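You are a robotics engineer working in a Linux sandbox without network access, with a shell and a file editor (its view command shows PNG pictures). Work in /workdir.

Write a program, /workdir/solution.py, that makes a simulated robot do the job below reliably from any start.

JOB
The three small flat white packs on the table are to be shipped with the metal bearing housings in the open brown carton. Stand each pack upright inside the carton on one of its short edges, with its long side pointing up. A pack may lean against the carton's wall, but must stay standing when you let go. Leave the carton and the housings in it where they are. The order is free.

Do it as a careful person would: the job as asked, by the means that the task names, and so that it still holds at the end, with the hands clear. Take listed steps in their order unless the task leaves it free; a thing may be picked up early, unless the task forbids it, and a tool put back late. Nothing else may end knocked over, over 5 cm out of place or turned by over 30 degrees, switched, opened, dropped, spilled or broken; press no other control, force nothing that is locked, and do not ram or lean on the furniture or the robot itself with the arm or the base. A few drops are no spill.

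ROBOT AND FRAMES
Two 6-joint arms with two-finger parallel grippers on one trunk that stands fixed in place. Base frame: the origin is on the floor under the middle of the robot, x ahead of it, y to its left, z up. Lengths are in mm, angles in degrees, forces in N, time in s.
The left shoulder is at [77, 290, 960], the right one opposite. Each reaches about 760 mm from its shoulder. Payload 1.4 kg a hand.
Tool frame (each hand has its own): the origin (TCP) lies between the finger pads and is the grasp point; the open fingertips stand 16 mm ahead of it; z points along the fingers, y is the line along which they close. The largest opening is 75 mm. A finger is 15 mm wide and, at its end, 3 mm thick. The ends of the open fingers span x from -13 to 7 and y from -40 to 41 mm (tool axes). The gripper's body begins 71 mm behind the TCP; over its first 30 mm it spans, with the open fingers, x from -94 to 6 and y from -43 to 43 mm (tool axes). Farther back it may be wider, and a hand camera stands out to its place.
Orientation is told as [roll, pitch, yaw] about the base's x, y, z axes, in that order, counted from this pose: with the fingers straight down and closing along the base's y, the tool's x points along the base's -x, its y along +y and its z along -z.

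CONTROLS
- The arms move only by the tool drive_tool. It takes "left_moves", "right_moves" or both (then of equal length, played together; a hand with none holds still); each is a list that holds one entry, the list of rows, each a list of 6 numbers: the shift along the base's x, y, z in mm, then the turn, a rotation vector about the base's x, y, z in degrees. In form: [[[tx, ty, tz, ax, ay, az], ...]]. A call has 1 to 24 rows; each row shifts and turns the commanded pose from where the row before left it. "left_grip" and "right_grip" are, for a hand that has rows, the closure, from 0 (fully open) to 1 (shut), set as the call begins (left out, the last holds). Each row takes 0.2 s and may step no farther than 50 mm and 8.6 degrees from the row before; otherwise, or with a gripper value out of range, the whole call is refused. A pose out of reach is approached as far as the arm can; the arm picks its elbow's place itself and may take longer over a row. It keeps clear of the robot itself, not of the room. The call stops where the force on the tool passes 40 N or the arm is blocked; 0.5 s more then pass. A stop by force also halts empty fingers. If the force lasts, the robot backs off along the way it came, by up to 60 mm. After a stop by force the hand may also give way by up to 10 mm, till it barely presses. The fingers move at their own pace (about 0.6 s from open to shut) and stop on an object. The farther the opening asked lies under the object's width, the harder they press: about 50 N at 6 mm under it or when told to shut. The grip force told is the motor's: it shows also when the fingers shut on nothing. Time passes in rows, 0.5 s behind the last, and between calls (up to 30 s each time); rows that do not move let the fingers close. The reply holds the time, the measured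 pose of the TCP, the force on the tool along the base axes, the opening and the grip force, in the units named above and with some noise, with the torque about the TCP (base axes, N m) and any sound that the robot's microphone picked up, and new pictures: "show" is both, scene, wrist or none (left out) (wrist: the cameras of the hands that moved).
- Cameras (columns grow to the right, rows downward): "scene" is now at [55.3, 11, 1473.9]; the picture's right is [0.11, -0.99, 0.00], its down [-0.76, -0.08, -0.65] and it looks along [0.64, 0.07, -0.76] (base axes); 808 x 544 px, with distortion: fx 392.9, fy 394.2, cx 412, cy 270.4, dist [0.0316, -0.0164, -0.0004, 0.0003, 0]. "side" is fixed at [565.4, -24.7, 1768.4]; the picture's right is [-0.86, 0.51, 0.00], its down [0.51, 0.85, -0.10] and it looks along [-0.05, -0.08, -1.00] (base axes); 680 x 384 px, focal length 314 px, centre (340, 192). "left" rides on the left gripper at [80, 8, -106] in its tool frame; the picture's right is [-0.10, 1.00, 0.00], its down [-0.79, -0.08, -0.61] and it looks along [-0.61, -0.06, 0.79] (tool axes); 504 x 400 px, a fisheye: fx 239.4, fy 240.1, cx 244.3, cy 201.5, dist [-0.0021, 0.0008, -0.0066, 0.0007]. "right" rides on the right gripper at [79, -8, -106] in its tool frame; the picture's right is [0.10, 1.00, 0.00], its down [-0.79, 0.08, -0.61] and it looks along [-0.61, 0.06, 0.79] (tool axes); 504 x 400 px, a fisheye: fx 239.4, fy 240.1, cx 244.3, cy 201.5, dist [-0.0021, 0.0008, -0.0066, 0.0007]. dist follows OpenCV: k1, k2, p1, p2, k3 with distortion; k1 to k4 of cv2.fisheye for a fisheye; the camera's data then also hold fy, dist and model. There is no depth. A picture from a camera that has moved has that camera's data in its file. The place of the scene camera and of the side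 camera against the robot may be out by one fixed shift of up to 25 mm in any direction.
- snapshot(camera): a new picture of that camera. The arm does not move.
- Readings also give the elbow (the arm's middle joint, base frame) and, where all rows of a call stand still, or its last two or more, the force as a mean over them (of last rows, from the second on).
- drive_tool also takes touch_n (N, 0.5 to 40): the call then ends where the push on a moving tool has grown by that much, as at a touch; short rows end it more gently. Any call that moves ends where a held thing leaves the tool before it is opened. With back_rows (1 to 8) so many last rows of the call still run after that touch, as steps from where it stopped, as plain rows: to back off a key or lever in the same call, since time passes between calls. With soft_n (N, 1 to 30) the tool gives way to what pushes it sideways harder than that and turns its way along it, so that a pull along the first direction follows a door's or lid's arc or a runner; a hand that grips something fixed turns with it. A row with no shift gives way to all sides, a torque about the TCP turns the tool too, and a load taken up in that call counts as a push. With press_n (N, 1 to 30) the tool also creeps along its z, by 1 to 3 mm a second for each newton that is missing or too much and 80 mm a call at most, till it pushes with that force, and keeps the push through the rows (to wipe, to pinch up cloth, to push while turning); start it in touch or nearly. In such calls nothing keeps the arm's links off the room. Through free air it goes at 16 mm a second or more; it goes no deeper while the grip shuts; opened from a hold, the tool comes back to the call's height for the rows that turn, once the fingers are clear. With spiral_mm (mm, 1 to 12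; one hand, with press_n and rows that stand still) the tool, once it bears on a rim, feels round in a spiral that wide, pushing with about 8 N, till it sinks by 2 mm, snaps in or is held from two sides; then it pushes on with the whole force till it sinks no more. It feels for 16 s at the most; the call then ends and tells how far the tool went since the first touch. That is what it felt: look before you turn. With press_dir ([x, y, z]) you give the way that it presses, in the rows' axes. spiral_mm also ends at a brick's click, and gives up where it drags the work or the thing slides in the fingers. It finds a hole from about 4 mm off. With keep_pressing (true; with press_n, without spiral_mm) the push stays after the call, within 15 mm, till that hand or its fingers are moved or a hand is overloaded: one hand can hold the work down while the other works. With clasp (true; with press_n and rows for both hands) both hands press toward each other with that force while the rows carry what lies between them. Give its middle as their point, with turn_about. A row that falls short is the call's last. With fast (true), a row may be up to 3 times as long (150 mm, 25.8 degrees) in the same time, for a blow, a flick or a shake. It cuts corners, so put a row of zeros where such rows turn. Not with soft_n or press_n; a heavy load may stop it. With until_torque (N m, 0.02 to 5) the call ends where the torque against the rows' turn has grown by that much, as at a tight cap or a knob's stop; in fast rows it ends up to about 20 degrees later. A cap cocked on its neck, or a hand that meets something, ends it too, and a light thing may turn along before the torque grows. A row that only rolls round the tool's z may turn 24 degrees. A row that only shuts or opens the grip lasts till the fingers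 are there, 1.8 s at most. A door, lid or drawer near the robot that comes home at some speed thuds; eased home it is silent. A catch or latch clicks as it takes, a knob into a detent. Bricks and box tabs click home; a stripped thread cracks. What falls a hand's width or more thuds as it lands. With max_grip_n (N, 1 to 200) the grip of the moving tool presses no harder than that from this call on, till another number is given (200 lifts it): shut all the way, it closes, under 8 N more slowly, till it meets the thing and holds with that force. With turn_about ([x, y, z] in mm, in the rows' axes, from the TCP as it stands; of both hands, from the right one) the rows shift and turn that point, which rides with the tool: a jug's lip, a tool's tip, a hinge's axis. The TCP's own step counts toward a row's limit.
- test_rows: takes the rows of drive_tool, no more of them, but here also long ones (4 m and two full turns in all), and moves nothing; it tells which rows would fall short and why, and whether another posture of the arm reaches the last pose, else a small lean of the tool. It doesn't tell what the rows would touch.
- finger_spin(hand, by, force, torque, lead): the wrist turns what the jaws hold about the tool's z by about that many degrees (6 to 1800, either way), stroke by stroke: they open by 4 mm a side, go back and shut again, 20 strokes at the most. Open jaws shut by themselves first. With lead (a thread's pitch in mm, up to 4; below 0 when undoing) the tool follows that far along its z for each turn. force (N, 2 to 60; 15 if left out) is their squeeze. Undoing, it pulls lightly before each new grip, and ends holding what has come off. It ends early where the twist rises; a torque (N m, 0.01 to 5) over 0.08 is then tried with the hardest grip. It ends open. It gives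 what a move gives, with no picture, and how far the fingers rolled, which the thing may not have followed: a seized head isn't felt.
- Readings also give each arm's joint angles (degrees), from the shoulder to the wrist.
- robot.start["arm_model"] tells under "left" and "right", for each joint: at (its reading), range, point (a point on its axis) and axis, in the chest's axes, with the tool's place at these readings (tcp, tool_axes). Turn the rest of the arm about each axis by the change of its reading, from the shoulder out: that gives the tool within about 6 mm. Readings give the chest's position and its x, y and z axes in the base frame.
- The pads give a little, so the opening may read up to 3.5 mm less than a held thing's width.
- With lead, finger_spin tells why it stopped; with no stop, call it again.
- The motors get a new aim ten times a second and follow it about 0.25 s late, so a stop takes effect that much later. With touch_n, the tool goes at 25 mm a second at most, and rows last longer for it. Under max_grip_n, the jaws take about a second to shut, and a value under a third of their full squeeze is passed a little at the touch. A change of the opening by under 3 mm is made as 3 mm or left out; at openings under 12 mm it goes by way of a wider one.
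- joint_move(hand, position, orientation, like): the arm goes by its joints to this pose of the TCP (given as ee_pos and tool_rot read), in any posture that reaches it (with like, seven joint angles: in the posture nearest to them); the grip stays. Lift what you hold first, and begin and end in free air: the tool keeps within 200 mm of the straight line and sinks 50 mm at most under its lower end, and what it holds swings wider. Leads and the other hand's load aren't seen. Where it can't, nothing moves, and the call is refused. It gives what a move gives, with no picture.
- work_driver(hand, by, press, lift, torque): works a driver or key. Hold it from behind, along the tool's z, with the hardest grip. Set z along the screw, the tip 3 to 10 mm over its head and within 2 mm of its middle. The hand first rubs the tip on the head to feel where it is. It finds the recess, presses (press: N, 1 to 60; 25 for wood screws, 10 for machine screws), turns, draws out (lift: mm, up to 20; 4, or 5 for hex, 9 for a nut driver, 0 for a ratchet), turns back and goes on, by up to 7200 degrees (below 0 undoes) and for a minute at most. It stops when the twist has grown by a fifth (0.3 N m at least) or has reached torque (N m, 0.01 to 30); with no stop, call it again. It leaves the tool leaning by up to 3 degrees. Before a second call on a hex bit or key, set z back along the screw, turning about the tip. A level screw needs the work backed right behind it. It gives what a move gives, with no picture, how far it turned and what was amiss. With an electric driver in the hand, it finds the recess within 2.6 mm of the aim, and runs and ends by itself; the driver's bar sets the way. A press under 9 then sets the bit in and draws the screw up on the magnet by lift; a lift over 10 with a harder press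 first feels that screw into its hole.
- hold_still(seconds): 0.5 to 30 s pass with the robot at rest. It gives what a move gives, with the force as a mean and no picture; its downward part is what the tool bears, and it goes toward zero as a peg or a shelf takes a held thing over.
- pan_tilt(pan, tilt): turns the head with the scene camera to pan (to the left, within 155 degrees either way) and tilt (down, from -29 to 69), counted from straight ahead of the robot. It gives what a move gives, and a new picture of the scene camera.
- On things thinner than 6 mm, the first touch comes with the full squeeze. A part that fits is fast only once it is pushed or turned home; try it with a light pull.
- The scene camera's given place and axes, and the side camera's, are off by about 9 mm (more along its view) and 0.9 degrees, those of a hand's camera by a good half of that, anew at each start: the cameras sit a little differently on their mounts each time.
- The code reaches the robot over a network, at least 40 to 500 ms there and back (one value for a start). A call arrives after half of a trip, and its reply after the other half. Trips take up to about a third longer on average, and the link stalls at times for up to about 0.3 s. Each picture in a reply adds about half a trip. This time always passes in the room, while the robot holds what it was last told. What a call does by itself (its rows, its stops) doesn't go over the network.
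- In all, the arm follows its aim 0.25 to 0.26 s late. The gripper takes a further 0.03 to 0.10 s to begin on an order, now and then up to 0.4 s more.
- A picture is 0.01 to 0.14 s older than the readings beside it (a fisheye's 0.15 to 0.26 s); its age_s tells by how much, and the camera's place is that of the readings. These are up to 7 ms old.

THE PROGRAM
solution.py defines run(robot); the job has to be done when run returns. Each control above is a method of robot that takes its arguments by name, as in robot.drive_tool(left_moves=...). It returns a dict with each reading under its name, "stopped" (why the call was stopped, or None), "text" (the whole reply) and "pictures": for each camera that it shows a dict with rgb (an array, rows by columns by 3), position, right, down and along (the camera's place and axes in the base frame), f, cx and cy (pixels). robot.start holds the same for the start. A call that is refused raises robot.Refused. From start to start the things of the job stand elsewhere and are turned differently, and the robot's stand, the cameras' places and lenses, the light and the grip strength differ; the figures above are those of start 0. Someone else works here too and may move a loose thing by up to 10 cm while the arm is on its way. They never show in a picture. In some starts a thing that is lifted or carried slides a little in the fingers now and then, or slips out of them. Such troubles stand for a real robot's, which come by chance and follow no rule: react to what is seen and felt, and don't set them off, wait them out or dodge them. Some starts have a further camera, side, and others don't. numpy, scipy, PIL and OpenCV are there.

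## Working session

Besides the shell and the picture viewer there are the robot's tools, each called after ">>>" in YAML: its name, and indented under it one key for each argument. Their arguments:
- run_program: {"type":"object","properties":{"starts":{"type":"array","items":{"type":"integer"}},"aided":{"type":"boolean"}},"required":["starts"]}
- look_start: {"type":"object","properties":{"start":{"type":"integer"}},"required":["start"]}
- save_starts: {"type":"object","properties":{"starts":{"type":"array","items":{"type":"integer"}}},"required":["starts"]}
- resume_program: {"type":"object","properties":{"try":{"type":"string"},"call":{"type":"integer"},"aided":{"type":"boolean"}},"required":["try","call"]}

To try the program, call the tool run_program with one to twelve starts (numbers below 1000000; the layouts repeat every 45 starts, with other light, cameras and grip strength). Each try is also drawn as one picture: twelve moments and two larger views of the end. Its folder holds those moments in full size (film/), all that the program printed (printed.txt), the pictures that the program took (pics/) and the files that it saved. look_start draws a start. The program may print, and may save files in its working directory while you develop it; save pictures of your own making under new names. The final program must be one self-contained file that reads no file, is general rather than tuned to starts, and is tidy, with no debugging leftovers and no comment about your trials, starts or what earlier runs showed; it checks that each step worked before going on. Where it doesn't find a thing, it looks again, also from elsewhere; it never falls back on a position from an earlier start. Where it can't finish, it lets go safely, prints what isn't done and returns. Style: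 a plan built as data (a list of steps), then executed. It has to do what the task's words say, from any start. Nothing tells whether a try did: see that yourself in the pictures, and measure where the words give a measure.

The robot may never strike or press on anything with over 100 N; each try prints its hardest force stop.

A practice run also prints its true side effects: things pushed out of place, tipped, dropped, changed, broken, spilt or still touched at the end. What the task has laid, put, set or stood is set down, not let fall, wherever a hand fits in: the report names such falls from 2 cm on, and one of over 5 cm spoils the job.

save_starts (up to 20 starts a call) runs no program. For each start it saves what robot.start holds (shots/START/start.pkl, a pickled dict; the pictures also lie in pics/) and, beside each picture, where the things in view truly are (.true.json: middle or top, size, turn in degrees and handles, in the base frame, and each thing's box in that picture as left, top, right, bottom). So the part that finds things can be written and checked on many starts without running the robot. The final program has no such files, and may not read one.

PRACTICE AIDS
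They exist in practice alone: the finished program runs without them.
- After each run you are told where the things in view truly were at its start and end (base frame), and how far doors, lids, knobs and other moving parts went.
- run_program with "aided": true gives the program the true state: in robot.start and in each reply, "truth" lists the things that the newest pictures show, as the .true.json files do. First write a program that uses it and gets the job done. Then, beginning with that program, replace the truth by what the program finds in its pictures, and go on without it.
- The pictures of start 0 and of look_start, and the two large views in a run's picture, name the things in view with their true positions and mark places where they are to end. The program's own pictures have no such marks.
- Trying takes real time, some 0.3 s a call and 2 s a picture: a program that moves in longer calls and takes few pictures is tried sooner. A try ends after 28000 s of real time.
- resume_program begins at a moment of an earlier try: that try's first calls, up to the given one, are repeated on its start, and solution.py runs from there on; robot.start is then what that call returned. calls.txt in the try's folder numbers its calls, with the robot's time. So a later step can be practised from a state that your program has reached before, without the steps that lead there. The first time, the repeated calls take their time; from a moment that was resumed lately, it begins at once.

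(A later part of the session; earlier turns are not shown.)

```bash
cd /workdir && cat lib/c_find.py lib/d_belief.py
```

```text
# ----------------------------------------------------------------------------- finding the things


def finger_points(opening, side):
    """Corners of one finger in the tool's frame."""
    corners = [(7, 0, 16), (7, 3, 16), (-8, 0, 16), (-8, 3, 16), (7, 0, -64), (7, 25, -47), (7, 25, -64),
               (-62, 0, -36), (-93, 0, -47), (-93, 25, -47), (-93, 25, -64), (-93, 0, -64)]
    return (np.array(corners, float) + opening / 2 * Y) * [1, side, 1]


def filled(points, steps=5):
    """The points with further ones between them, so that a lens bends their hull."""
    share = np.linspace(0, 1, steps)[:, None, None, None]
    return (points[:, None] * share + points[None] * (1 - share)).reshape(-1, 3)


def box_corners(half):
    return np.array(list(itertools.product((-1, 1), repeat=3))) * half


def hide_gripper(view, tool, opening):
    for side in (1, -1):
        view.hide(carry(tool, filled(finger_points(opening, side))))
    view.hide(carry(tool, filled(box_corners([50, 55, 35]) + [-44, 0, -81])))


def carton_middle(carton):
    return carton @ shift(CARTON[2] / 2 * Z)


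def carton_outline(view, carton, spacing):
    return box_outline(CARTON / 2, place(inv(carton_middle(carton)) @ view.pose), spacing)


def search_carton(view, near, radius, yaws, step=7.0):
    """The pose within `radius` of `near` at which the carton's outline fits the picture best."""
    grid = np.arange(-radius, radius + 1, step)
    moves = np.array([(x, y, 0) for x in grid for y in grid if math.hypot(x, y) <= radius])
    best = (-np.inf, None)
    for yaw in yaws:
        guess = on_table(*near[:2], yaw)
        points, _, outward = carton_outline(view, guess, 14.0)
        at = carry(carton_middle(guess), points)[None] + moves[:, None]
        across = step * outward @ guess[:3, :3].T
        inside, outside = view.project(at - across), view.project(at + across)
        usable = sample(view.clear, inside, cv2.INTER_NEAREST) * sample(view.clear, outside, cv2.INTER_NEAREST)
        contrast = np.clip(sample(view.brown, inside) - sample(view.brown, outside), -20, 20)
        score = (contrast * usable).sum(1) / np.maximum(usable.sum(1), 0.6 * len(points))
        if score.max() > best[0]:
            best = (score.max(), shift(moves[score.argmax()]) @ guess)
    return best


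def find_fingertip(view, behind, tool, opening, side):
    """A fingertip's place in the tool's frame and the pixel at which it shows, or None.

    `behind` is the same view with the fingers out of the way."""
    wedge = (np.array([(7, 0, 16), (7, 2.5, 16), (-8, 0, 16), (-30, 0, -6), (7, 10, -12)]) + opening / 2 * Y)
    wedge[:, 1] *= side
    at = view.project(carry(tool, wedge))
    size, search = 23, 24
    column, row = np.round(at[0]).astype(int) - [size // 2, size // 3]
    shape = np.zeros((8 * size, 8 * size), np.float32)
    cv2.fillConvexPoly(shape, cv2.convexHull(np.round((at - [column, row] + 0.5) * 8).astype(np.int32)), 1.0)
    shape = cv2.GaussianBlur(cv2.resize(shape, (size, size), interpolation=cv2.INTER_AREA), (0, 0), 1.0)
    window = np.s_[row - search:row + search + size, column - search:column + search + size]
    cover = np.clip(3.0 * (behind.white[window] - view.white[window]) / (behind.white[window] + 15), 0, 1)
    match = cv2.resize(cv2.matchTemplate(cover, shape, cv2.TM_CCOEFF_NORMED), None, fx=5, fy=5,
                       interpolation=cv2.INTER_CUBIC)
    _, quality, _, best = cv2.minMaxLoc(match)
    return (wedge[0], at[0] + (np.array(best) - 2) / 5 - search) if quality > 0.75 else None


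def find_cards(view):
    """Poses of the packs that lie flat in a picture, the likeliest first."""
    found = []
    for level in range(235, 55, -12):
        bright = ((view.white > level) & (view.clear > 0)).astype(np.uint8)
        for contour in cv2.findContours(bright, cv2.RETR_LIST, cv2.CHAIN_APPROX_NONE)[0]:
            if not 80 < cv2.contourArea(contour) < 40000 or view.rays(contour[::8, 0])[:, 2].max() > -0.15:
                continue
            rim = view.on_level(contour[:, 0], TABLE + PACK[2])[:, :2].astype(np.float32)
            middle, sides, yaw = cv2.minAreaRect(rim)
            error = max(*abs(np.sort(sides) / PACK[1::-1] - 1), 1 - cv2.contourArea(rim) / max(np.prod(sides), 1))
            if error < 0.24:
                found.append((error, on_table(*middle, yaw + 90 * (sides[0] < sides[1]), PACK[2] / 2)))
    cards = []
    for _, card in sorted(found, key=lambda f: f[0]):
        if all(distance(card, other) > 35 for other in cards):
            cards.append(card)
    return cards



def blobs(mask, least):
    """The outlines of a mask's patches, the largest first."""
    mask = cv2.morphologyEx(mask.astype(np.uint8), cv2.MORPH_CLOSE, np.ones((5, 5), np.uint8))
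    contours = cv2.findContours(mask, cv2.RETR_EXTERNAL, cv2.CHAIN_APPROX_NONE)[0]
    return [c[:, 0] for c in sorted(contours, key=cv2.contourArea, reverse=True) if cv2.contourArea(c) > least]


def within_reach(point):
    return point[0] > 120 and math.hypot(*point[:2]) < 950


def find_carton(view):
    """The carton's pose, from the brown patch that its outline fits best, or None."""
    red, green, blue = np.moveaxis(cv2.GaussianBlur(view.rgb, (0, 0), 1.2), -1, 0)
    brown = (red > 1.15 * green + 2) & (green > 1.2 * blue + 1) & (red < 3 * green)
    middles = [view.on_level(cv2.minAreaRect(blob)[0], TABLE + CARTON[2] / 2) for blob in blobs(brown, 200)]
    found = [search_carton(view, middle, 84, np.arange(0, 180, 6)) for middle in middles[:4] if within_reach(middle)]
    score, carton = max(found, key=lambda f: f[0], default=(0, None))
    return carton if score > 5 else None


def find_rolls(view):
    """Places and radii of the yellow rolls of tape."""
    red, green, blue = np.moveaxis(view.rgb, -1, 0)
    yellow = (np.minimum(red, green) - blue > 35) & (green > 2 * blue) & (red < 1.5 * green) & (view.clear > 0)
    circles = [cv2.minAreaRect(view.on_level(blob, TABLE + 30)[:, :2].astype(np.float32)) for blob in blobs(yellow, 150)]
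    return [(middle, np.clip(min(sides) / 2, 48, 70)) for middle, sides, _ in circles if within_reach(middle)]


def find_housings(view, carton):
    """Middles, in the carton's frame, of the housings whose plates show against its dark floor."""
    half = (CARTON[:2] / 2 - WALL).astype(int)
    points = vector(*np.mgrid[-half[0]:half[0] + 1, -half[1]:half[1] + 1], PLATE)
    light = np.log(sample(cv2.GaussianBlur(view.rgb.mean(2), (0, 0), 0.7), view.project(carry(carton, points))) + 5)
    shown = shows(view, view.pose, carton, carry(carton, points.reshape(-1, 3))).reshape(light.shape)
    x, y = abs(np.mgrid[-30:31, -25:26]) - HOUSING[:2, None, None] / 2
    inner, outer = [((low < np.maximum(x, y)) & (np.maximum(x, y) <= high)) * 1.0 for low, high in ((-5, -1), (0, 4))]

    def ring_sum(image, ring):
        return cv2.filter2D(image * 1.0, -1, ring, borderType=cv2.BORDER_CONSTANT) / ring.sum()

    seen = [ring_sum(shown, ring) for ring in (inner, outer)]
    score = ring_sum(light * shown, inner) / (seen[0] + 1e-6) - ring_sum(light * shown, outer) / (seen[1] + 1e-6)
    score *= np.minimum(*seen) > 0.7
    peaks = (score > 0.3) & (score >= cv2.dilate(score, np.ones((71, 61), np.uint8)))
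    return list(points[peaks][:, :2])


def shows(view, cameras, carton, points):
    """Which points show from each camera pose: clear of the gripper, and not behind the carton's walls."""
    pixels = view.pixels(carry(inv(cameras), points))
    points, eye = carry(inv(carton), points), place(inv(carton) @ cameras)[..., None, :]
    at_rim = points + (eye - points) * (CARTON[2] - points[:, 2:]) / (eye[..., 2:] - points[:, 2:])
    inside = [(abs(p[..., :2]) < CARTON[:2] / 2 - WALL + 0.5).all(-1) for p in (points, at_rim)]
    return (sample(view.clear, pixels, cv2.INTER_NEAREST) > 0) & (inside[0] == inside[1])


class Table:
    """The table top: what lies between the things on it, and the even patch of that tint around them."""

    def __init__(self, view, things):
        self.outline = np.zeros((0, 2), np.float32)
        self.include(things)
        points = vector(*np.mgrid[100:950:5, -850:750:5], TABLE)
        pixels = view.project(points)
        soft = np.log(cv2.GaussianBlur(view.rgb, (0, 0), 0.8) + 10)
        light, tint = sample(soft[..., 1], pixels), sample(soft[..., 1] - soft[..., 2], pixels)
        even = cv2.morphologyEx(light, cv2.MORPH_GRADIENT, np.ones((3, 3), np.uint8)) < 0.11
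        even &= sample(view.clear, pixels, cv2.INTER_NEAREST) > 0
        near = even & (self.margin(shift(points)) > 0)
        tint = cv2.blur(tint, (3, 3))
        even &= abs(tint - np.median(tint[near] if near.any() else 0)) < 0.04
        patches = cv2.connectedComponents(cv2.erode(even.astype(np.uint8), np.ones((3, 3), np.uint8)))[1]
        touching = np.nonzero(np.bincount(patches[near], minlength=1)[1:] > 25)[0] + 1
        self.include(points[np.isin(patches, touching)])

    def include(self, points):
        """Adds points that are known to be on the table, and all between them."""
        self.outline = cv2.convexHull(np.vstack([self.outline, np.asarray(points)[:, :2]]).astype(np.float32))[:, 0]

    def margin(self, poses):
        """How far places lie within the table's edge."""
        inward = unit(np.roll(self.outline, -1, 0) - self.outline)[:, ::-1] * [-1, 1]
        return ((place(poses)[..., None, :2] - self.outline) * inward).sum(-1).min(-1)

# ----------------------------------------------------------------------------- what is known, and how well

WOBBLE = np.array([1.5, 1.5, 1.5, 0.3, 0.3, 0.3])
MID_POSTURE = np.array([25.0, 35.0, 70.0, 40.0, 90.0, 0.0])


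class Belief:
    """A Kalman filter over the errors of both arms and their cameras and the places of things on the table."""

    def __init__(self):
        self.mean, self.cover, self.slots = np.zeros(0), np.zeros((0, 0)), {}

    def start(self, name, value, spread):
        if name not in self.slots:
            self.slots[name] = len(self.mean) + np.arange(len(spread))
            self.mean, self.cover = np.pad(self.mean, (0, len(spread))), np.pad(self.cover, (0, len(spread)))
        self.fade(name, 0.0, spread)
        self.mean[self.slots[name]] = value

    def fade(self, name, keep, spread):
        i = self.slots[name]
        self.mean[i] *= keep
        self.cover[i] *= keep
        self.cover[:, i] *= keep
        self.cover[i, i] += (1 - keep ** 2) * np.square(spread)

    def loosen(self, name, spread):
        self.cover[self.slots[name], self.slots[name]] += np.square(spread)

    def of(self, name, state=None):
        return (self.mean if state is None else state)[self.slots[name]]

    def among(self, names):
        return np.concatenate([self.slots[name] for name in names])

    def doubt(self, pose_of, names):
        """A pose that follows from the state, with its covariance."""
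        pose = pose_of(self.mean)
        slope = with_slope(lambda state: step_between(pose, pose_of(state)), self.mean, self.among(names))[1]
        return pose, slope @ self.cover @ slope.T

    def observe(self, miss, names, limit=np.inf):
        """Takes in residuals of unit noise, unless they would strain the state by more than `limit`."""
        state, firmness = self.mean, inv(self.cover)
        for _ in range(3):
            r, slope = with_slope(miss, state, self.among(names))
            cover = inv(firmness + slope.T @ slope)
            state = state - cover @ (slope.T @ r + firmness @ (state - self.mean))
        if (state - self.mean) @ firmness @ (state - self.mean) > limit:
            return False
        self.mean, self.cover = state, (cover + cover.T) / 2
        return True
```

```bash
cd /workdir && cat lib/e_arm.py lib/f_see.py
```

```text
# ----------------------------------------------------------------------------- the arms and the head

STICTION = np.array([0.24, 0.5, 0.36, 0.34, 0.36, 0.3])   # degrees by which a joint stays behind its command


class Trouble(Exception):
    """A step did not go as it should."""


def row_share(step):
    """How many full rows a step takes."""
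    return max(np.linalg.norm(step[:3]) / 48, np.linalg.norm(step[3:]) / 8.3)


class Arm:
    """Moves one hand. Poses are true ones, save for `read` and `aim`, which are in the motors' terms."""

    def __init__(self, robot, hand, belief):
        self.robot, self.hand, self.belief = robot, hand, belief
        self.take(robot.start)
        self.aim = self.read
        self.held = None                 # the held pack's pose in the tool's frame
        self.squeeze = 200.0             # the hardest that the fingers may press
        self.way_out = []                # poses that lead back into free air
        self.setbacks = []               # tool poses at which a step has failed
        self.oriented = self.knows_tips = False
        self.view = View(robot.start["pictures"][hand])
        self.lens = inv(self.read) @ self.view.pose
        self.errors = [(hand, name) for name in ("offsets", "gains", "wobble", "mount")]
        for name, spread in zip(self.errors, ([2.5] * 6, [0.015] * 6, WOBBLE, [4.5] * 3 + [0.5] * 3)):
            belief.start(name, 0.0, spread)

    def take(self, reply):
        self.read = shift(reply[self.hand + "_ee_pos"])
        self.read[:3, :3] = Rotation.from_euler("xyz", reply[self.hand + "_tool_rot"], degrees=True).as_matrix()
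        self.read = self.read @ DOWN
        self.opening = reply[self.hand + "_gripper_width"]
        self.force = np.array(reply[self.hand + "_contact_force"])
        self.reply = reply

    def fail(self, how, pose=None):
        """Notes the pose as one to keep away from, and ends the step."""
        self.setbacks.append(self.tool() if pose is None else pose)
        raise Trouble(f"the {self.hand} hand {how}")

    def angles(self, pose):
        return joints(self.hand, pose)

    def joint_errors(self, q, state=None):
        offsets, gains = (self.belief.of(name, state) for name in self.errors[:2])
        return offsets + gains * (q - MID_POSTURE)

    def reach(self, poses):
        """By how many degrees the joints stay within their limits."""
        q = self.angles(poses)
        q = q - self.joint_errors(q) * (q[..., 2:3] > FOREARM_BEND + 1)
        return np.minimum(q - LIMITS[0], LIMITS[1] - q).min(-1)

    def tool(self, state=None):
        """Where the tool truly is."""
        q = self.angles(self.read)
        told, true = tool_pose(self.hand, [q, q + self.joint_errors(q, state)])
        return stepped(true @ inv(told) @ self.read, self.belief.of(self.errors[2], state))

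    def mount(self, state=None):
        """The camera's pose in the tool's frame."""
        return stepped(self.lens, self.belief.of(self.errors[3], state))

    def camera(self, state=None):
        return self.tool(state) @ self.mount(state)

    def angles_for(self, pose):
        """The joints' readings at which the tool is truly at a pose."""
        q = self.angles(stepped(pose, -self.belief.of(self.errors[2])))
        return q - self.joint_errors(q - self.joint_errors(q))

    def drive(self, aims, pace=1.0, rest=1, grip=None):
        """Leads the commanded pose through `aims`."""
        rows = []
        for aim in aims:
            step = step_between(self.aim, aim)
            count = max(1, math.ceil(row_share(step) / pace))
            rows += [(step / count).tolist()] * count
            self.aim = aim
        rows += [[0.0] * 6] * rest
        options = {"max_grip_n": self.squeeze} | ({} if grip is None else {self.hand + "_grip": grip})
        for i in range(0, len(rows), 24):
            before = self.read
            reply = self.robot.drive_tool(**{self.hand + "_moves": [rows[i:i + 24]]}, **options)
            self.take(reply)
            self.belief.fade(self.errors[2], math.exp(-row_share(step_between(before, self.read)) / 5), WOBBLE)
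            cut_short = reply["stopped"] or "out of reach" in reply["text"]
            slipped = self.held is not None and ("left the tool" in reply["text"] or self.opening < PACK[1] - 8)
            if cut_short or slipped:
                self.anchor()
            if slipped:
                self.held = None
                raise Trouble("the pack slipped out of the fingers")
            if reply["stopped"]:
                self.fail(f"was stopped: {reply['stopped']}")
            if cut_short:
                return

    def anchor(self):
        """Sets the commanded pose to the present one."""
        self.aim = self.read
        position, orientation, like = (self.reply[self.hand + key] for key in ("_ee_pos", "_tool_rot", "_joint angles"))
        with contextlib.suppress(self.robot.Refused):
            self.take(self.robot.joint_move(hand=self.hand, position=position, orientation=orientation, like=like))

    def glide(self, *poses, pace=0.5):
        """Goes straight through the poses, with each joint's command leading it by what it sticks."""
        q = self.angles(self.read)
        lead, aims = self.angles(self.aim) - q, []
        for goal in map(self.angles_for, poses):
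            way = np.sign(goal - q) * (abs(goal - q) > 0.04)
            lead = np.where(way == 0, lead, way * np.clip(way * lead, STICTION, 3 * STICTION))
            aims.append(tool_pose(self.hand, goal + lead))
            q = goal
        self.drive(aims, pace)

    def swing(self, *poses):
        """Goes through the poses with all joints turning evenly in between."""
        aims, last, pace = [], self.aim, 1.0 if self.held is None else 0.7
        for goal in map(self.angles_for, poses):
            start = self.angles(last)
            way = tool_pose(self.hand, np.linspace(start, goal + STICTION * np.sign(goal - start), 120))
            for pose, following in zip(way[:-1], way[1:]):
                if row_share(step_between(last, following)) > 0.98 * pace:
                    aims.append(pose)
                    last = pose
            last = way[-1]
            aims += [last, last]
        self.drive(aims, rest=0)

    def settle(self, pose, within=1.3, tries=3):
        """Corrects the tool's pose, and tells how far off it stays."""
        for _ in range(tries):
            step = step_between(self.tool(), pose)
            if max(np.linalg.norm(step[:3]), np.linalg.norm(step[3:])) < within:
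                break
            self.glide(stepped(self.tool(), 0.85 * step))
        return distance(self.tool(), pose)

    def open_to(self, opening):
        self.held, self.squeeze = None, 200.0
        if abs(opening - self.opening) > 2:
            self.drive([], rest=4, grip=1 - opening / 75)

    def look(self):
        self.view = View(self.robot.snapshot(camera=self.hand)["pictures"][self.hand])
        self.view.pose = self.camera()
        hide_gripper(self.view, self.tool(), self.opening)
        return self.view


class Head:
    """The scene camera, with the error of its given pose."""

    def __init__(self, robot, belief):
        self.robot, self.belief, self.errors, self.held = robot, belief, ["head"], None
        belief.start("head", 0.0, [15.0] * 3 + [0.8] * 3)
        self.told = View(robot.start["pictures"]["scene"]).pose

    def camera(self, state=None):
        return stepped(self.told, self.belief.of("head", state))

    def look(self, pan=None, tilt=None):
        reply = self.robot.snapshot(camera="scene") if pan is None else self.robot.pan_tilt(pan=pan, tilt=tilt)
        view = View(reply["pictures"]["scene"])
        self.told = view.pose
        view.pose = self.camera()
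        return view

# ----------------------------------------------------------------------------- measuring with a hand's camera


def carton_pose(belief, state=None):
    return on_table(*belief.of("carton", state))


def pack_pose(belief, state=None):
    return on_table(*belief.of("pack", state), PACK[2] / 2)


def measure(arm, view, name, body_of, layers, edges, starts, least):
    """Fits a body's edges from each start, and takes the best fit into the belief if it is good enough."""
    def seen(state):
        return inv(arm.camera(state)) @ body_of(state)

    names = arm.errors + [name]
    doubt = arm.belief.doubt(seen, names)[1] + np.diag(np.square([0.5] * 3 + [0.1] * 3))
    fit = max((fit_edges(view, layers, edges, inv(view.pose) @ start, doubt, reaches) for start, reaches in starts),
              key=lambda fit: fit.share)
    taken = fit.share >= least and arm.belief.observe(lambda state: fit.miss(seen(state)), names, 40)
    view.pose = arm.camera()
    return fit.share if taken else 0.0


def see_carton(arm, view, radius=0.0):
    """Measures the carton's outline, after a search of the given radius for it."""
    if arm.held is not None:
        view.hide(carry(arm.tool() @ arm.held, box_corners(PACK / 2)))
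    carton = carton_pose(arm.belief)
    starts = [(carton_middle(carton), (6, 4, 3))]
    if radius:
        yaws = heading(carton) + np.linspace(-1, 1, 9) * radius / 4
        carton = search_carton(view, place(carton), radius, yaws)[1]
        starts = [(carton_middle(carton), reaches) for reaches in ((14, 10, 6, 4, 3), (7, 7, 5, 4, 3))]
    return measure(arm, view, "carton", lambda state: carton_middle(carton_pose(arm.belief, state)),
                   view.carton_layers, carton_outline(view, carton, 5.0), starts, 0.7 if radius else 0.6)


def see_fingertips(arm):
    """Learns where the camera sits against the fingertips, from a picture with them shut and one with them open."""
    arm.open_to(15)
    behind = arm.look()
    arm.open_to(75)
    view = arm.look()
    found = [find_fingertip(view, behind, arm.tool(), arm.opening, side) for side in (1, -1)]
    if any(tip is None for tip in found):
        return False
    tips, pixels = map(np.array, zip(*found))
    return arm.belief.observe(lambda state: (view.pixels(carry(inv(arm.mount(state)), tips)) - pixels).ravel() / 0.8,
                              arm.errors[3:], 25)


def see_pack(arm, view, radius):
    """Measures the pack that is being worked on; it may have moved by up to `radius`."""
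    belief = arm.belief
    pack = pack_pose(belief)
    cards = [card for card in find_cards(view) if distance(card, pack) < radius]
    if cards:
        card = min(cards, key=lambda card: distance(card, pack))
        yaw = heading(pack) + (heading(card) - heading(pack) + 90) % 180 - 90
        if distance(card, pack) > 8 or abs(yaw - heading(pack)) > 8:
            belief.start("pack", [*place(card)[:2], yaw], [20, 20, 10])
    belief.loosen("pack", [0.7, 0.7, 0.7])
    return measure(arm, view, "pack", lambda state: pack_pose(belief, state), view.card_layers, card_edges(),
                   [(pack_pose(belief), (7, 5, 3, 3))], 0.55)


PAD = shift(10 * Z)                      # where the pads pinch the pack, in the tool's frame


def swung(held, degrees):
    """A held pack's pose in the tool's frame after it has turned between the pads, toward the camera."""
    return PAD @ turn(Y, degrees) @ inv(PAD) @ held


def see_held(arm, view, held, slide=3.0, swing=5.0):
    """The held pack's pose in the tool's frame, and the share of its outline that shows there."""
    def seen(x):
        return inv(arm.mount()) @ shift(x[:3]) @ turn(x[3:] * [1, 0, 1]) @ swung(held, x[4])

    guess = seen(np.zeros(6))
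    slope = with_slope(lambda x: step_between(guess, seen(x)), np.zeros(6))[1]
    doubt = slope @ np.diag(np.square([slide, 1.5, slide, 1.5, swing, 1.5])) @ slope.T
    fit = fit_edges(view, view.card_layers, card_edges(), guess, doubt, (10, 7, 5, 3, 3))
    return arm.mount() @ fit.pose, fit.share
```

```bash
cd /workdir && cat lib/g_room.py lib/h_plan.py
```

```text
# ----------------------------------------------------------------------------- room for the hand

Block = collections.namedtuple("Block", "pose half rounding shell", defaults=(0.0, 0.0))


@functools.lru_cache
def hand_spheres(opening):
    """Centres and radii of spheres that cover the edges of the fingers, the gripper, its camera and the wrist."""
    corners = finger_points(opening, 1)
    edges = {(0, 4): 17, (1, 5): 14, (2, 7): 6, (3, 9): 9, (7, 8): 3, (9, 10): 2, (5, 9): 7, (6, 10): 7, (1, 3): 2}
    finger = np.concatenate([np.linspace(corners[a], corners[b], count) for (a, b), count in edges.items()])
    parts = [(finger, 0), (finger * [1, -1, 1], 0), (np.linspace((-94, -43, -64), (-94, 43, -64), 5), 0),
             (np.array(list(itertools.product((-94, -44, 6), (-43, 0, 43), (-76, -101)))), 0),
             (np.linspace((-44, 0, -100), (-44, 0, -170), 4), 35), (np.linspace((0, 0, -116), (70, 0, -116), 5), 12),
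             (np.array([(84, -6, -115), (84, 6, -115)]), 16), (np.array([(-44, 0, -205), (-44, 0, -240)]), 42)]
    return np.concatenate([p for p, _ in parts]), np.concatenate([np.full(len(p), float(r)) for p, r in parts])


def gap(poses, points, block):
    """Distance from a block of points that ride on the poses. A block may be rounded, or a shell with no top."""
    x, y, z = np.moveaxis(abs(carry(inv(block.pose) @ poses, points)) - block.half, -1, 0)
    flat = np.hypot(np.maximum(x, 0), np.maximum(y, 0)) + np.minimum(np.maximum(x, y), 0) - block.rounding
    if block.shell:
        flat = abs(flat + block.shell / 2) - block.shell / 2
    return np.hypot(np.maximum(flat, 0), np.maximum(z, 0)) + np.minimum(np.maximum(flat, z), 0)


def room(tools, opening, blocks):
    """The least distance between the hand and the blocks, for each tool pose."""
    centres, radii = hand_spheres(round(opening))
    return np.min([(gap(tools, centres, block) - radii).min(-1) for block in blocks], axis=0)


PACK_POINTS = np.array(list(itertools.product(np.linspace(-1, 1, 7), (-1, 0, 1), (-1, 1)))) * PACK / 2


def pack_room(packs, blocks):
    return np.min([gap(packs, PACK_POINTS, block).min(-1) for block in blocks], axis=0)


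def pack_block(pack):
    return Block(pack, PACK / 2)


def carton_block(carton, shell=0.0):
    return Block(carton_middle(carton), CARTON / 2, 0.0, shell)


TABLE_BLOCK = Block(shift([0, 0, TABLE / 2]), np.array([2000, 2000, TABLE / 2]))
TRUNK = [Block(shift(800 * Z), np.array([170, 560, 72])), Block(shift(1100 * Z), 400 * Z, 60),
         *(Block(shift(shoulder(hand)), 80 * Z, 75) for hand in SIDE)]


class Choices(types.SimpleNamespace):
    """Candidates for a move: one array for each of its measures."""

    def __getitem__(self, which):
        return Choices(**{name: values[which] for name, values in vars(self).items()})

    def __len__(self):
        return len(next(iter(vars(self).values())))

    def times(self, **ranges):
        """Each candidate with every combination of further measures."""
        which, *grids = np.meshgrid(np.arange(len(self)), *ranges.values(), indexing="ij")
        return Choices(**{**vars(self[which.ravel()]), **{name: grid.ravel() for name, grid in zip(ranges, grids)}})

    def cheapest_of(self, group, count=1):
        """The cheapest few in each group."""
        order = np.lexsort((self.cost, group))
        return self[order[np.arange(len(order)) - np.searchsorted(group[order], group[order]) < count]]

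    def in_order(self):
        return [types.SimpleNamespace(**vars(self[i])) for i in np.argsort(self.cost)]

    def cheapest(self):
        return self[[self.cost.argmin()]].in_order()[0] if len(self) else None


def choices(**ranges):
    return Choices(cost=np.zeros(1)).times(**ranges)


# ----------------------------------------------------------------------------- choosing the moves

PINCH = np.array([-26.0, 0.0, 3.0])      # where the pads take a pack, in its own frame; x runs on to its foot
HEEL, TOE = shift([35, 0, -8]), shift([35, 0, 8])
FINGERTIP = shift([7, 0, 16])
LET_GO = 59.0                            # the opening at which a pack is let go in the carton
OVER_RIM = RIM - FLOOR + 17
ALL = np.s_[:]


def held_at(swing):
    """A held pack's pose in the tool's frame, with its foot swung that far off the tool's z, away from the camera."""
    return PAD @ turn(Y, -90 - swing) @ shift(-PINCH)


def swing_of(held):
    return math.degrees(math.atan2(-held[0, 0], held[2, 0]))


def put(tool, part, target):
    """The tool, shifted so that a part that it carries lies at the target."""
    return shift(place(target) - place(tool @ part)) @ tool


def wall_frame(carton, wall, along):
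    """A place at the inner foot of one of the four walls; x points into the carton."""
    depth = np.where(wall % 2, CARTON[1], CARTON[0]) / 2 - WALL
    return carton @ turn(Z, 90 * wall) @ shift(vector(-depth, along, FLOOR - TABLE))


def sift(options, arm, way, *needs):
    """Keeps the options whose way is in reach and meets each need: stages, opening, blocks and least room.

    Ways near the joints' limits cost more, and so do ways through poses at which a step has failed."""
    way = np.array(way)
    spare = arm.reach(way).min(0)
    keep = spare > 3.5
    for stages, opening, blocks, least in needs:
        keep[keep] = room(way[stages][:, keep], opening, blocks).min(0) > least
    near = keep & (way[..., 0, 3].min(0) < 400)
    keep[near] = room(way[:, near], 75, TRUNK).min(0) > 18
    options, way = options[keep], way[:, keep]
    options.cost = options.cost + np.maximum(14 - spare[keep], 0) ** 2 / 16
    for pose in arm.setbacks:
        apart = np.maximum(distance(way, pose), distance(way @ arm.lens, pose @ arm.lens)).min(0)
        options.cost = options.cost + 8 * np.maximum(1 - apart / 80, 0)
    return options


def grip_way(pack, o):
    """From hovering to the grip across the pack's width, near one end."""
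    tool = pack @ turn(Z, o.end) @ shift(PINCH) @ turn(X, o.lean) @ turn(Y, -o.tilt) @ DOWN @ inv(PAD)
    return [shift(up * Z) @ tool @ shift(-back * Z) for up, back in ((50, 45), (18, 40), (10, 18), (0, 0))]


def grips(options, arm, pack_of, blocks, tilts, leans=(0,)):
    """The options with a grip added. The more the tool is tilted, the less the pack has to swing later."""
    o = options.times(end=(0, 180), tilt=tilts, lean=leans)
    o.cost = o.cost + ((44 - o.tilt) / 8) ** 2 + abs(o.lean) / 2
    way = grip_way(pack_of(o), o)
    return sift(o, arm, way + [shift(30 * Z) @ way[-1]], (np.s_[:1], 75, blocks, 16), (np.s_[1:], 75, blocks, 7))


def plan_grip(arm, pack, blocks):
    return grips(choices(), arm, lambda o: pack, blocks, np.arange(0, 49, 4), (-4, 0, 4)).cheapest()


def drag_way(arm, pack, move, o):
    """From hovering to the shut fingers' tips on the pack, along the move and up again."""
    tool = turn(Z, bearing(arm.hand, pack) + o.aside) @ turn(Y, -o.tilt) @ turn(Z, o.roll) @ DOWN
    return [put(tool, FINGERTIP, shift(share * move + (PACK[2] / 2 + up) * Z) @ pack)
            for share, up in ((0, 45), (0, 0), (0.33, 0), (0.67, 0), (1, 0), (1, 45))]


def plan_drag(arm, pressers, pack, blocks, table):
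    """A move that draws the pack to where the arm can grip it, and a way for an arm to press on it meanwhile."""
    def move_of(o):
        return place(turn(Z, o.toward) @ shift(vector(o.length, 0, 0)))

    o = choices(length=np.arange(20, 241, 15), toward=np.arange(0, 360, 15))
    o.cost = 7 + o.length / 30
    sweep = np.array([shift(share * move_of(o)) @ pack for share in np.linspace(0.15, 1, 7)])
    least = min(pack_room(pack, blocks), 14)
    o = o[(pack_room(sweep, blocks).min(0) > least - 1) & (table.margin(sweep[-1]) > min(table.margin(pack), 45) - 1)]
    o = grips(o, arm, lambda o: shift(move_of(o)) @ pack, blocks, (8, 18, 28, 36, 44))
    for target in o.cheapest_of(o.length * 360 + o.toward).in_order()[:25]:
        for presser in pressers:
            press = choices(aside=(-30, -15, 0, 15, 30), tilt=np.arange(4, 59, 6), roll=(-90, -60, -30, 0, 30, 60, 90))
            press = press[press.tilt <= 36 + abs(press.roll) / 4]
            press.cost = (press.tilt / 20) ** 2 + abs(press.roll) / 60 + abs(press.aside) / 30
            press = sift(press, presser, drag_way(presser, pack, move_of(target), press), (ALL, 0, blocks, 14))
            if len(press):
                return types.SimpleNamespace(cost=target.cost, move=move_of(target), arm=presser,
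                                             press=press.cheapest())
    return None


def plan_handover(giver, tilt, taker, blocks, table):
    """A place on the table at which one arm can lay a pack down and an arm can grip it well."""
    def pack_of(o):
        return on_table(o.x, o.y, o.yaw, PACK[2] / 2)

    o = choices(x=np.arange(280, 700, 30), y=np.arange(-600, 601, 30), yaw=np.arange(0, 360, 15))
    o = o[table.margin(pack_of(o)) > 60]
    o = o[pack_room(pack_of(o), blocks) > 25]
    o = sift(o, giver, grip_way(pack_of(o), types.SimpleNamespace(end=0, lean=0, tilt=tilt)), (ALL, 75, blocks, 16))
    o.cost = o.cost + np.maximum(100 - table.margin(pack_of(o)), 0) / 20
    best = grips(o, taker, pack_of, blocks, (28, 36, 44)).cheapest()
    return best and types.SimpleNamespace(cost=best.cost, pack=pack_of(best))


def pivot_way(carton, held, swing, o):
    """Leads the pack's foot against the outside of a wall, till the pack has turned to `swing` between the pads.

    The foot rises a little all the while, so that the wall never pushes along the pack."""
    frame = wall_frame(carton, o.wall, o.along) @ shift([-WALL, 0, RIM - FLOOR]) @ turn(X, o.tip)
    way = []
    for share, clear, depth in ((0, 28, 20), (0, 10, 42), (0, 0, 42), (0.25, 0, 36), (0.5, 0, 31), (0.75, 0, 27),
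                                (1, 0, 25), (1, 14, 20), (1, 22, -20)):
        tilt = (1 - share) * o.tilt + share * (o.extra - swing)
        part = swung(held, share * (swing_of(held) - swing)) @ TOE
        way.append(put(frame @ turn(Y, -tilt) @ DOWN, part, frame @ shift([-clear, 0, -depth])))
    return way


def plan_pivot(arm, carton, held, swing, blocks, table):
    o = choices(wall=range(4), along=np.arange(-72, 73, 24), tip=np.arange(-48, 49, 12), tilt=np.arange(-24, 61, 8),
                extra=(0, 12, 24))
    rise = swing_of(held) + o.tilt
    o.cost = (np.maximum(rise - 40, 0) / 10) ** 2 + (o.tip / 24) ** 2 + o.extra / 10 + abs(o.along) / 72
    o = o[((o.wall % 2 == 1) | (abs(o.along) < 30)) & (rise < 78) & (rise >= o.extra) & (o.extra - swing < 62)]
    o = o[arm.reach(pivot_way(carton, held, swing, o)[-1]) > 3.5]
    way = pivot_way(carton, held, swing, o)
    o.cost = o.cost + abs(arm.angles(way[0])[..., 5]) / 60 + 4 * (table.margin(way[0] @ held) < 20)
    others = blocks + [TABLE_BLOCK]
    o = sift(o, arm, way, (np.s_[::2], 50, [carton_block(carton)], 7), (np.s_[::4], 50, others, 20))
    return o[pack_room(np.array(pivot_way(carton, held, swing, o))[:2] @ held, others).min(0) > 12].cheapest()


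def slot_swing(o):
    """The swing at which the pack leans off the wall by `sway` while the tool leans toward it by `lean`."""
    return -o.lean - o.sway


def slot_pose(arm, carton, o, held, off, up):
    """The tool, with the pack's heel `off` from the wall and its lowest corner `up` over the floor."""
    frame, tip, rise = wall_frame(carton, o.wall, o.along), np.radians(o.tip), up - o.drop
    outward = np.cross(unit(place(frame) - shoulder(arm.hand)), Z)
    tool = turn(outward, o.arch * rise / (OVER_RIM - o.drop)) @ frame @ turn(X, o.tip) @ turn(Y, -o.lean) @ DOWN
    side = -PACK[1] / 2 * np.sign(tip) * (1 - np.cos(tip)) - o.slope * rise * np.tan(tip)
    return put(tool, held @ HEEL, frame @ shift(vector(off, side, up + PACK[1] / 2 * abs(np.sin(tip)))))


def slot_way(arm, carton, o, held):
    """Over the rim, down with the foot along the wall into the gap beside the housings, off the wall, down, out."""
    low, off = np.maximum(o.drop, 10), 1 - o.drop / 6
    stages = ((o.inward, OVER_RIM), (0.7 * o.inward, 100), (0.4 * o.inward, 75), (3, 52), (-4, 34), (-4, low),
              (off, low), (off, o.drop))
    way = [slot_pose(arm, carton, o, held, off, up) for off, up in stages]
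    return way + [way[-1] @ shift(-35 * Z)]


def standing_pose(carton, o):
    return wall_frame(carton, o.wall, o.along) @ shift([12, 0, PACK[0] / 2]) @ turn(Y, 90)


def find_slots(arm, carton):
    """For each place along the walls, the gentlest way for the arm to stand a pack there."""
    walls = [Block(carton_middle(carton), CARTON / 2 + [20, 20, 0], 0.0, WALL + 20)]
    o = choices(wall=range(4), along=np.arange(-72, 73, 6), tip=np.arange(-30, 31, 6), lean=np.arange(-4, 37, 4),
                sway=(11, 15, 19, 23), drop=(0, 9, 16, 28))
    o.cost = (o.tip / 10) ** 2 + (o.lean / 20) ** 2 + ((o.sway - 11) / 3) ** 2 + (o.drop / 7) ** 2
    o = o[(o.wall % 2 == 1) | (abs(o.along) < 40)].times(arch=(0,), slope=(0,))
    o = o[arm.reach(slot_pose(arm, carton, o, held_at(slot_swing(o)), 0, o.drop)) > 3.5]
    o = o.cheapest_of(o.wall * 1000 + o.along, 300)
    held = held_at(slot_swing(o))
    way = [slot_pose(arm, carton, o, held, off, up) for off, up in ((0, o.drop), (-4, np.maximum(o.drop, 10)))]
    o = sift(o, arm, way, (np.s_[:1], LET_GO, walls, 3.5), (np.s_[1:], 50, walls, 2))
    o = o.cheapest_of(o.wall * 1000 + o.along, 12).times(arch=(0, 10, 20, 30, 40), slope=(0, 0.5, 1), inward=(14, 28))
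    o.cost = o.cost + o.arch / 40 + o.inward / 100
    o = o[arm.reach(np.array(slot_way(arm, carton, o, held_at(slot_swing(o))))).min(0) > 3.5]
    o = o.cheapest_of(o.wall * 1000 + o.along, 60)
    held = held_at(slot_swing(o))
    way = np.array(slot_way(arm, carton, o, held))
    clear = np.minimum(room(way[1:5], 50, walls).min(0) + 2, pack_room(way[:3] @ held, walls).min(0))
    o.cost = o.cost + np.maximum(10 - clear, 0) / 4
    o = o[clear > 4]
    return o.cheapest_of(o.wall * 1000 + o.along).times(hand=(arm.hand,))


def slot_gap(slots, housings):
    """The width of the free floor along the wall at each slot, as far as the housings have been seen."""
    width = np.full(len(slots), 20.0)
    frames = inv(wall_frame(np.eye(4), slots.wall, slots.along))
    for x, y in housings:
        corners = carry(frames, box_corners(HOUSING / 2) + [x, y, 0])
        beside = (corners[..., 1].min(-1) < PACK[1] / 2 + 2) & (corners[..., 1].max(-1) > -PACK[1] / 2 - 2)
        width = np.where(beside, np.minimum(width, corners[..., 0].min(-1)), width)
    return width


def slots_fit(arms, carton, slots, packs):
    """Which slots stay open beside each of the standing packs."""
    held = held_at(slot_swing(slots))
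    ways = np.array([slot_way(arms[hand], carton, slots, held) for hand in SIDE])
    way = np.where((slots.hand == "left")[:, None, None], *ways)
    carried = np.concatenate([way[[3, 7]] @ held, [standing_pose(carton, slots)]])
    return np.array([(room(way[7], LET_GO, [pack_block(pack)]) > 7) & (room(way[3], 50, [pack_block(pack)]) > 7)
                     & (pack_room(carried, [pack_block(pack)]).min(0) > 8) for pack in packs]).reshape(-1, len(slots))


def assign(slots, fits, orders):
    """The best of the orders, with a slot for each of its packs.

    An order lists, for each pack, what it costs either hand to get hold of it."""
    best = (np.inf, None, [])
    for name, costs in orders.items():
        picks = np.ix_(*[np.arange(len(slots))] * len(costs))
        total = sum((slots.cost + (1.2 - 0.1 * n) * np.where(slots.hand == "left", *cost))[i]
                    for n, (cost, i) in enumerate(zip(costs, picks)))
        total = total + sum(300.0 * ~fits[i, j] for i, j in itertools.combinations(picks, 2))
        if total.size and total.min() < best[0]:
            best = (total.min(), name, [slots[[i]].cheapest() for i in np.unravel_index(total.argmin(), total.shape)])
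    return best[1:]


def plan_view(arm, carton, points, blocks, away_from=(), facing=Z):
    """A tool pose well above the things from which the camera sees most of the points, from near."""
    middle = shift([*np.mean(points, axis=0)[:2], TABLE])
    o = choices(out=np.arange(-210, 91, 30), aside=(-100, -50, 0, 50, 100), up=(250, 290, 330, 370),
                tilt=range(0, 49, 12), lean=(-16, 0, 16), roll=(-90, -45, 0, 45, 90))
    frame = middle @ turn(Z, bearing(arm.hand, middle))
    o.tool = put(frame @ turn(Y, -o.tilt) @ turn(X, o.lean) @ turn(Z, o.roll) @ DOWN, arm.mount(),
                 frame @ shift(vector(o.out, o.aside, o.up)))
    o.cost = o.up / 100 + abs(o.roll) / 180 + abs(o.lean) / 32 + np.hypot(o.out, o.aside) / 200
    o = o[o.tool[:, 2, 3] > RIM + 45]
    o = sift(o, arm, [o.tool], (ALL, 75, blocks, 45))
    if arm.held is not None:
        o = o[pack_room(o.tool @ arm.held, blocks) > 35]
    if not len(o):
        raise Trouble(f"the {arm.hand} hand's camera cannot get near enough")
    cameras = o.tool @ arm.mount()
    slant = unit(place(cameras) - np.mean(points, axis=0)) @ facing
    o.cost = o.cost - 20 * shows(arm.view, cameras, carton, points).mean(-1) - 10 * np.minimum(slant, 0.4)
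    for pose in away_from:
        o.cost = o.cost + np.maximum(70 - distance(o.tool, pose), 0) / 5
    return o.cheapest().tool


def lifted(arm, pose):
    """Joint angles for a pose and for poses above it, with the arm more or less drawn in."""
    o = choices(up=(0, 45, 90, 140, 200), back=(0, -45, 50, 110))
    poses = shift(carry(turn(Z, bearing(arm.hand, pose)), vector(-o.back, 0, o.up))) @ pose
    return np.vstack([arm.angles(pose), np.clip(arm.angles(poses[1:]), LIMITS[0] + 12, LIMITS[1] - 12)])


def plan_travel(arm, goal, blocks, table):
    """Poses on the way to a goal in free air.

    The arm lifts at either end, as far as it takes to keep well clear, and carries a pack over the table if it can."""
    def leg(a, b):
        way = tool_pose(arm.hand, np.linspace(a, b, 2 + int(abs(b - a).max() / 2.5)))
        clear = np.minimum(room(way, arm.opening, blocks), room(way, arm.opening, TRUNK) + 6)
        astray = 0
        if arm.held is not None:
            clear = np.minimum(clear, pack_room(way @ arm.held, blocks))
            astray = 3 * np.mean(table.margin(way @ arm.held) < 20)
        tightness = np.maximum(36 - np.minimum(clear[1:], clear[:-1]), 0) ** 3 / 400
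        return abs(b - a).max() * (1 + astray + tightness.mean()), clear

    firsts, lasts = lifted(arm, arm.tool()), lifted(arm, goal)
    ups, downs = [leg(firsts[0], q) for q in firsts], [leg(q, lasts[0]) for q in lasts]
    least = min(14, ups[0][1][0] - 3, downs[0][1][0] - 3)
    best = (np.inf, None)
    for i, j in sorted(np.ndindex(len(ups), len(downs)), key=lambda pair: ups[pair[0]][0] + downs[pair[1]][0]):
        if ups[i][0] + downs[j][0] + abs(firsts[i] - lasts[j]).max() < best[0]:
            costs, clear = zip(ups[i], leg(firsts[i], lasts[j]), downs[j])
            if sum(costs) < best[0] and np.concatenate(clear).min() > least:
                best = (sum(costs), [tool_pose(arm.hand, q) for q, n in ((firsts[i], i), (lasts[j], j)) if n])
    if best[1] is None:
        raise Trouble(f"there is no clear way for the {arm.hand} arm")
    return best[1] + [goal]
```

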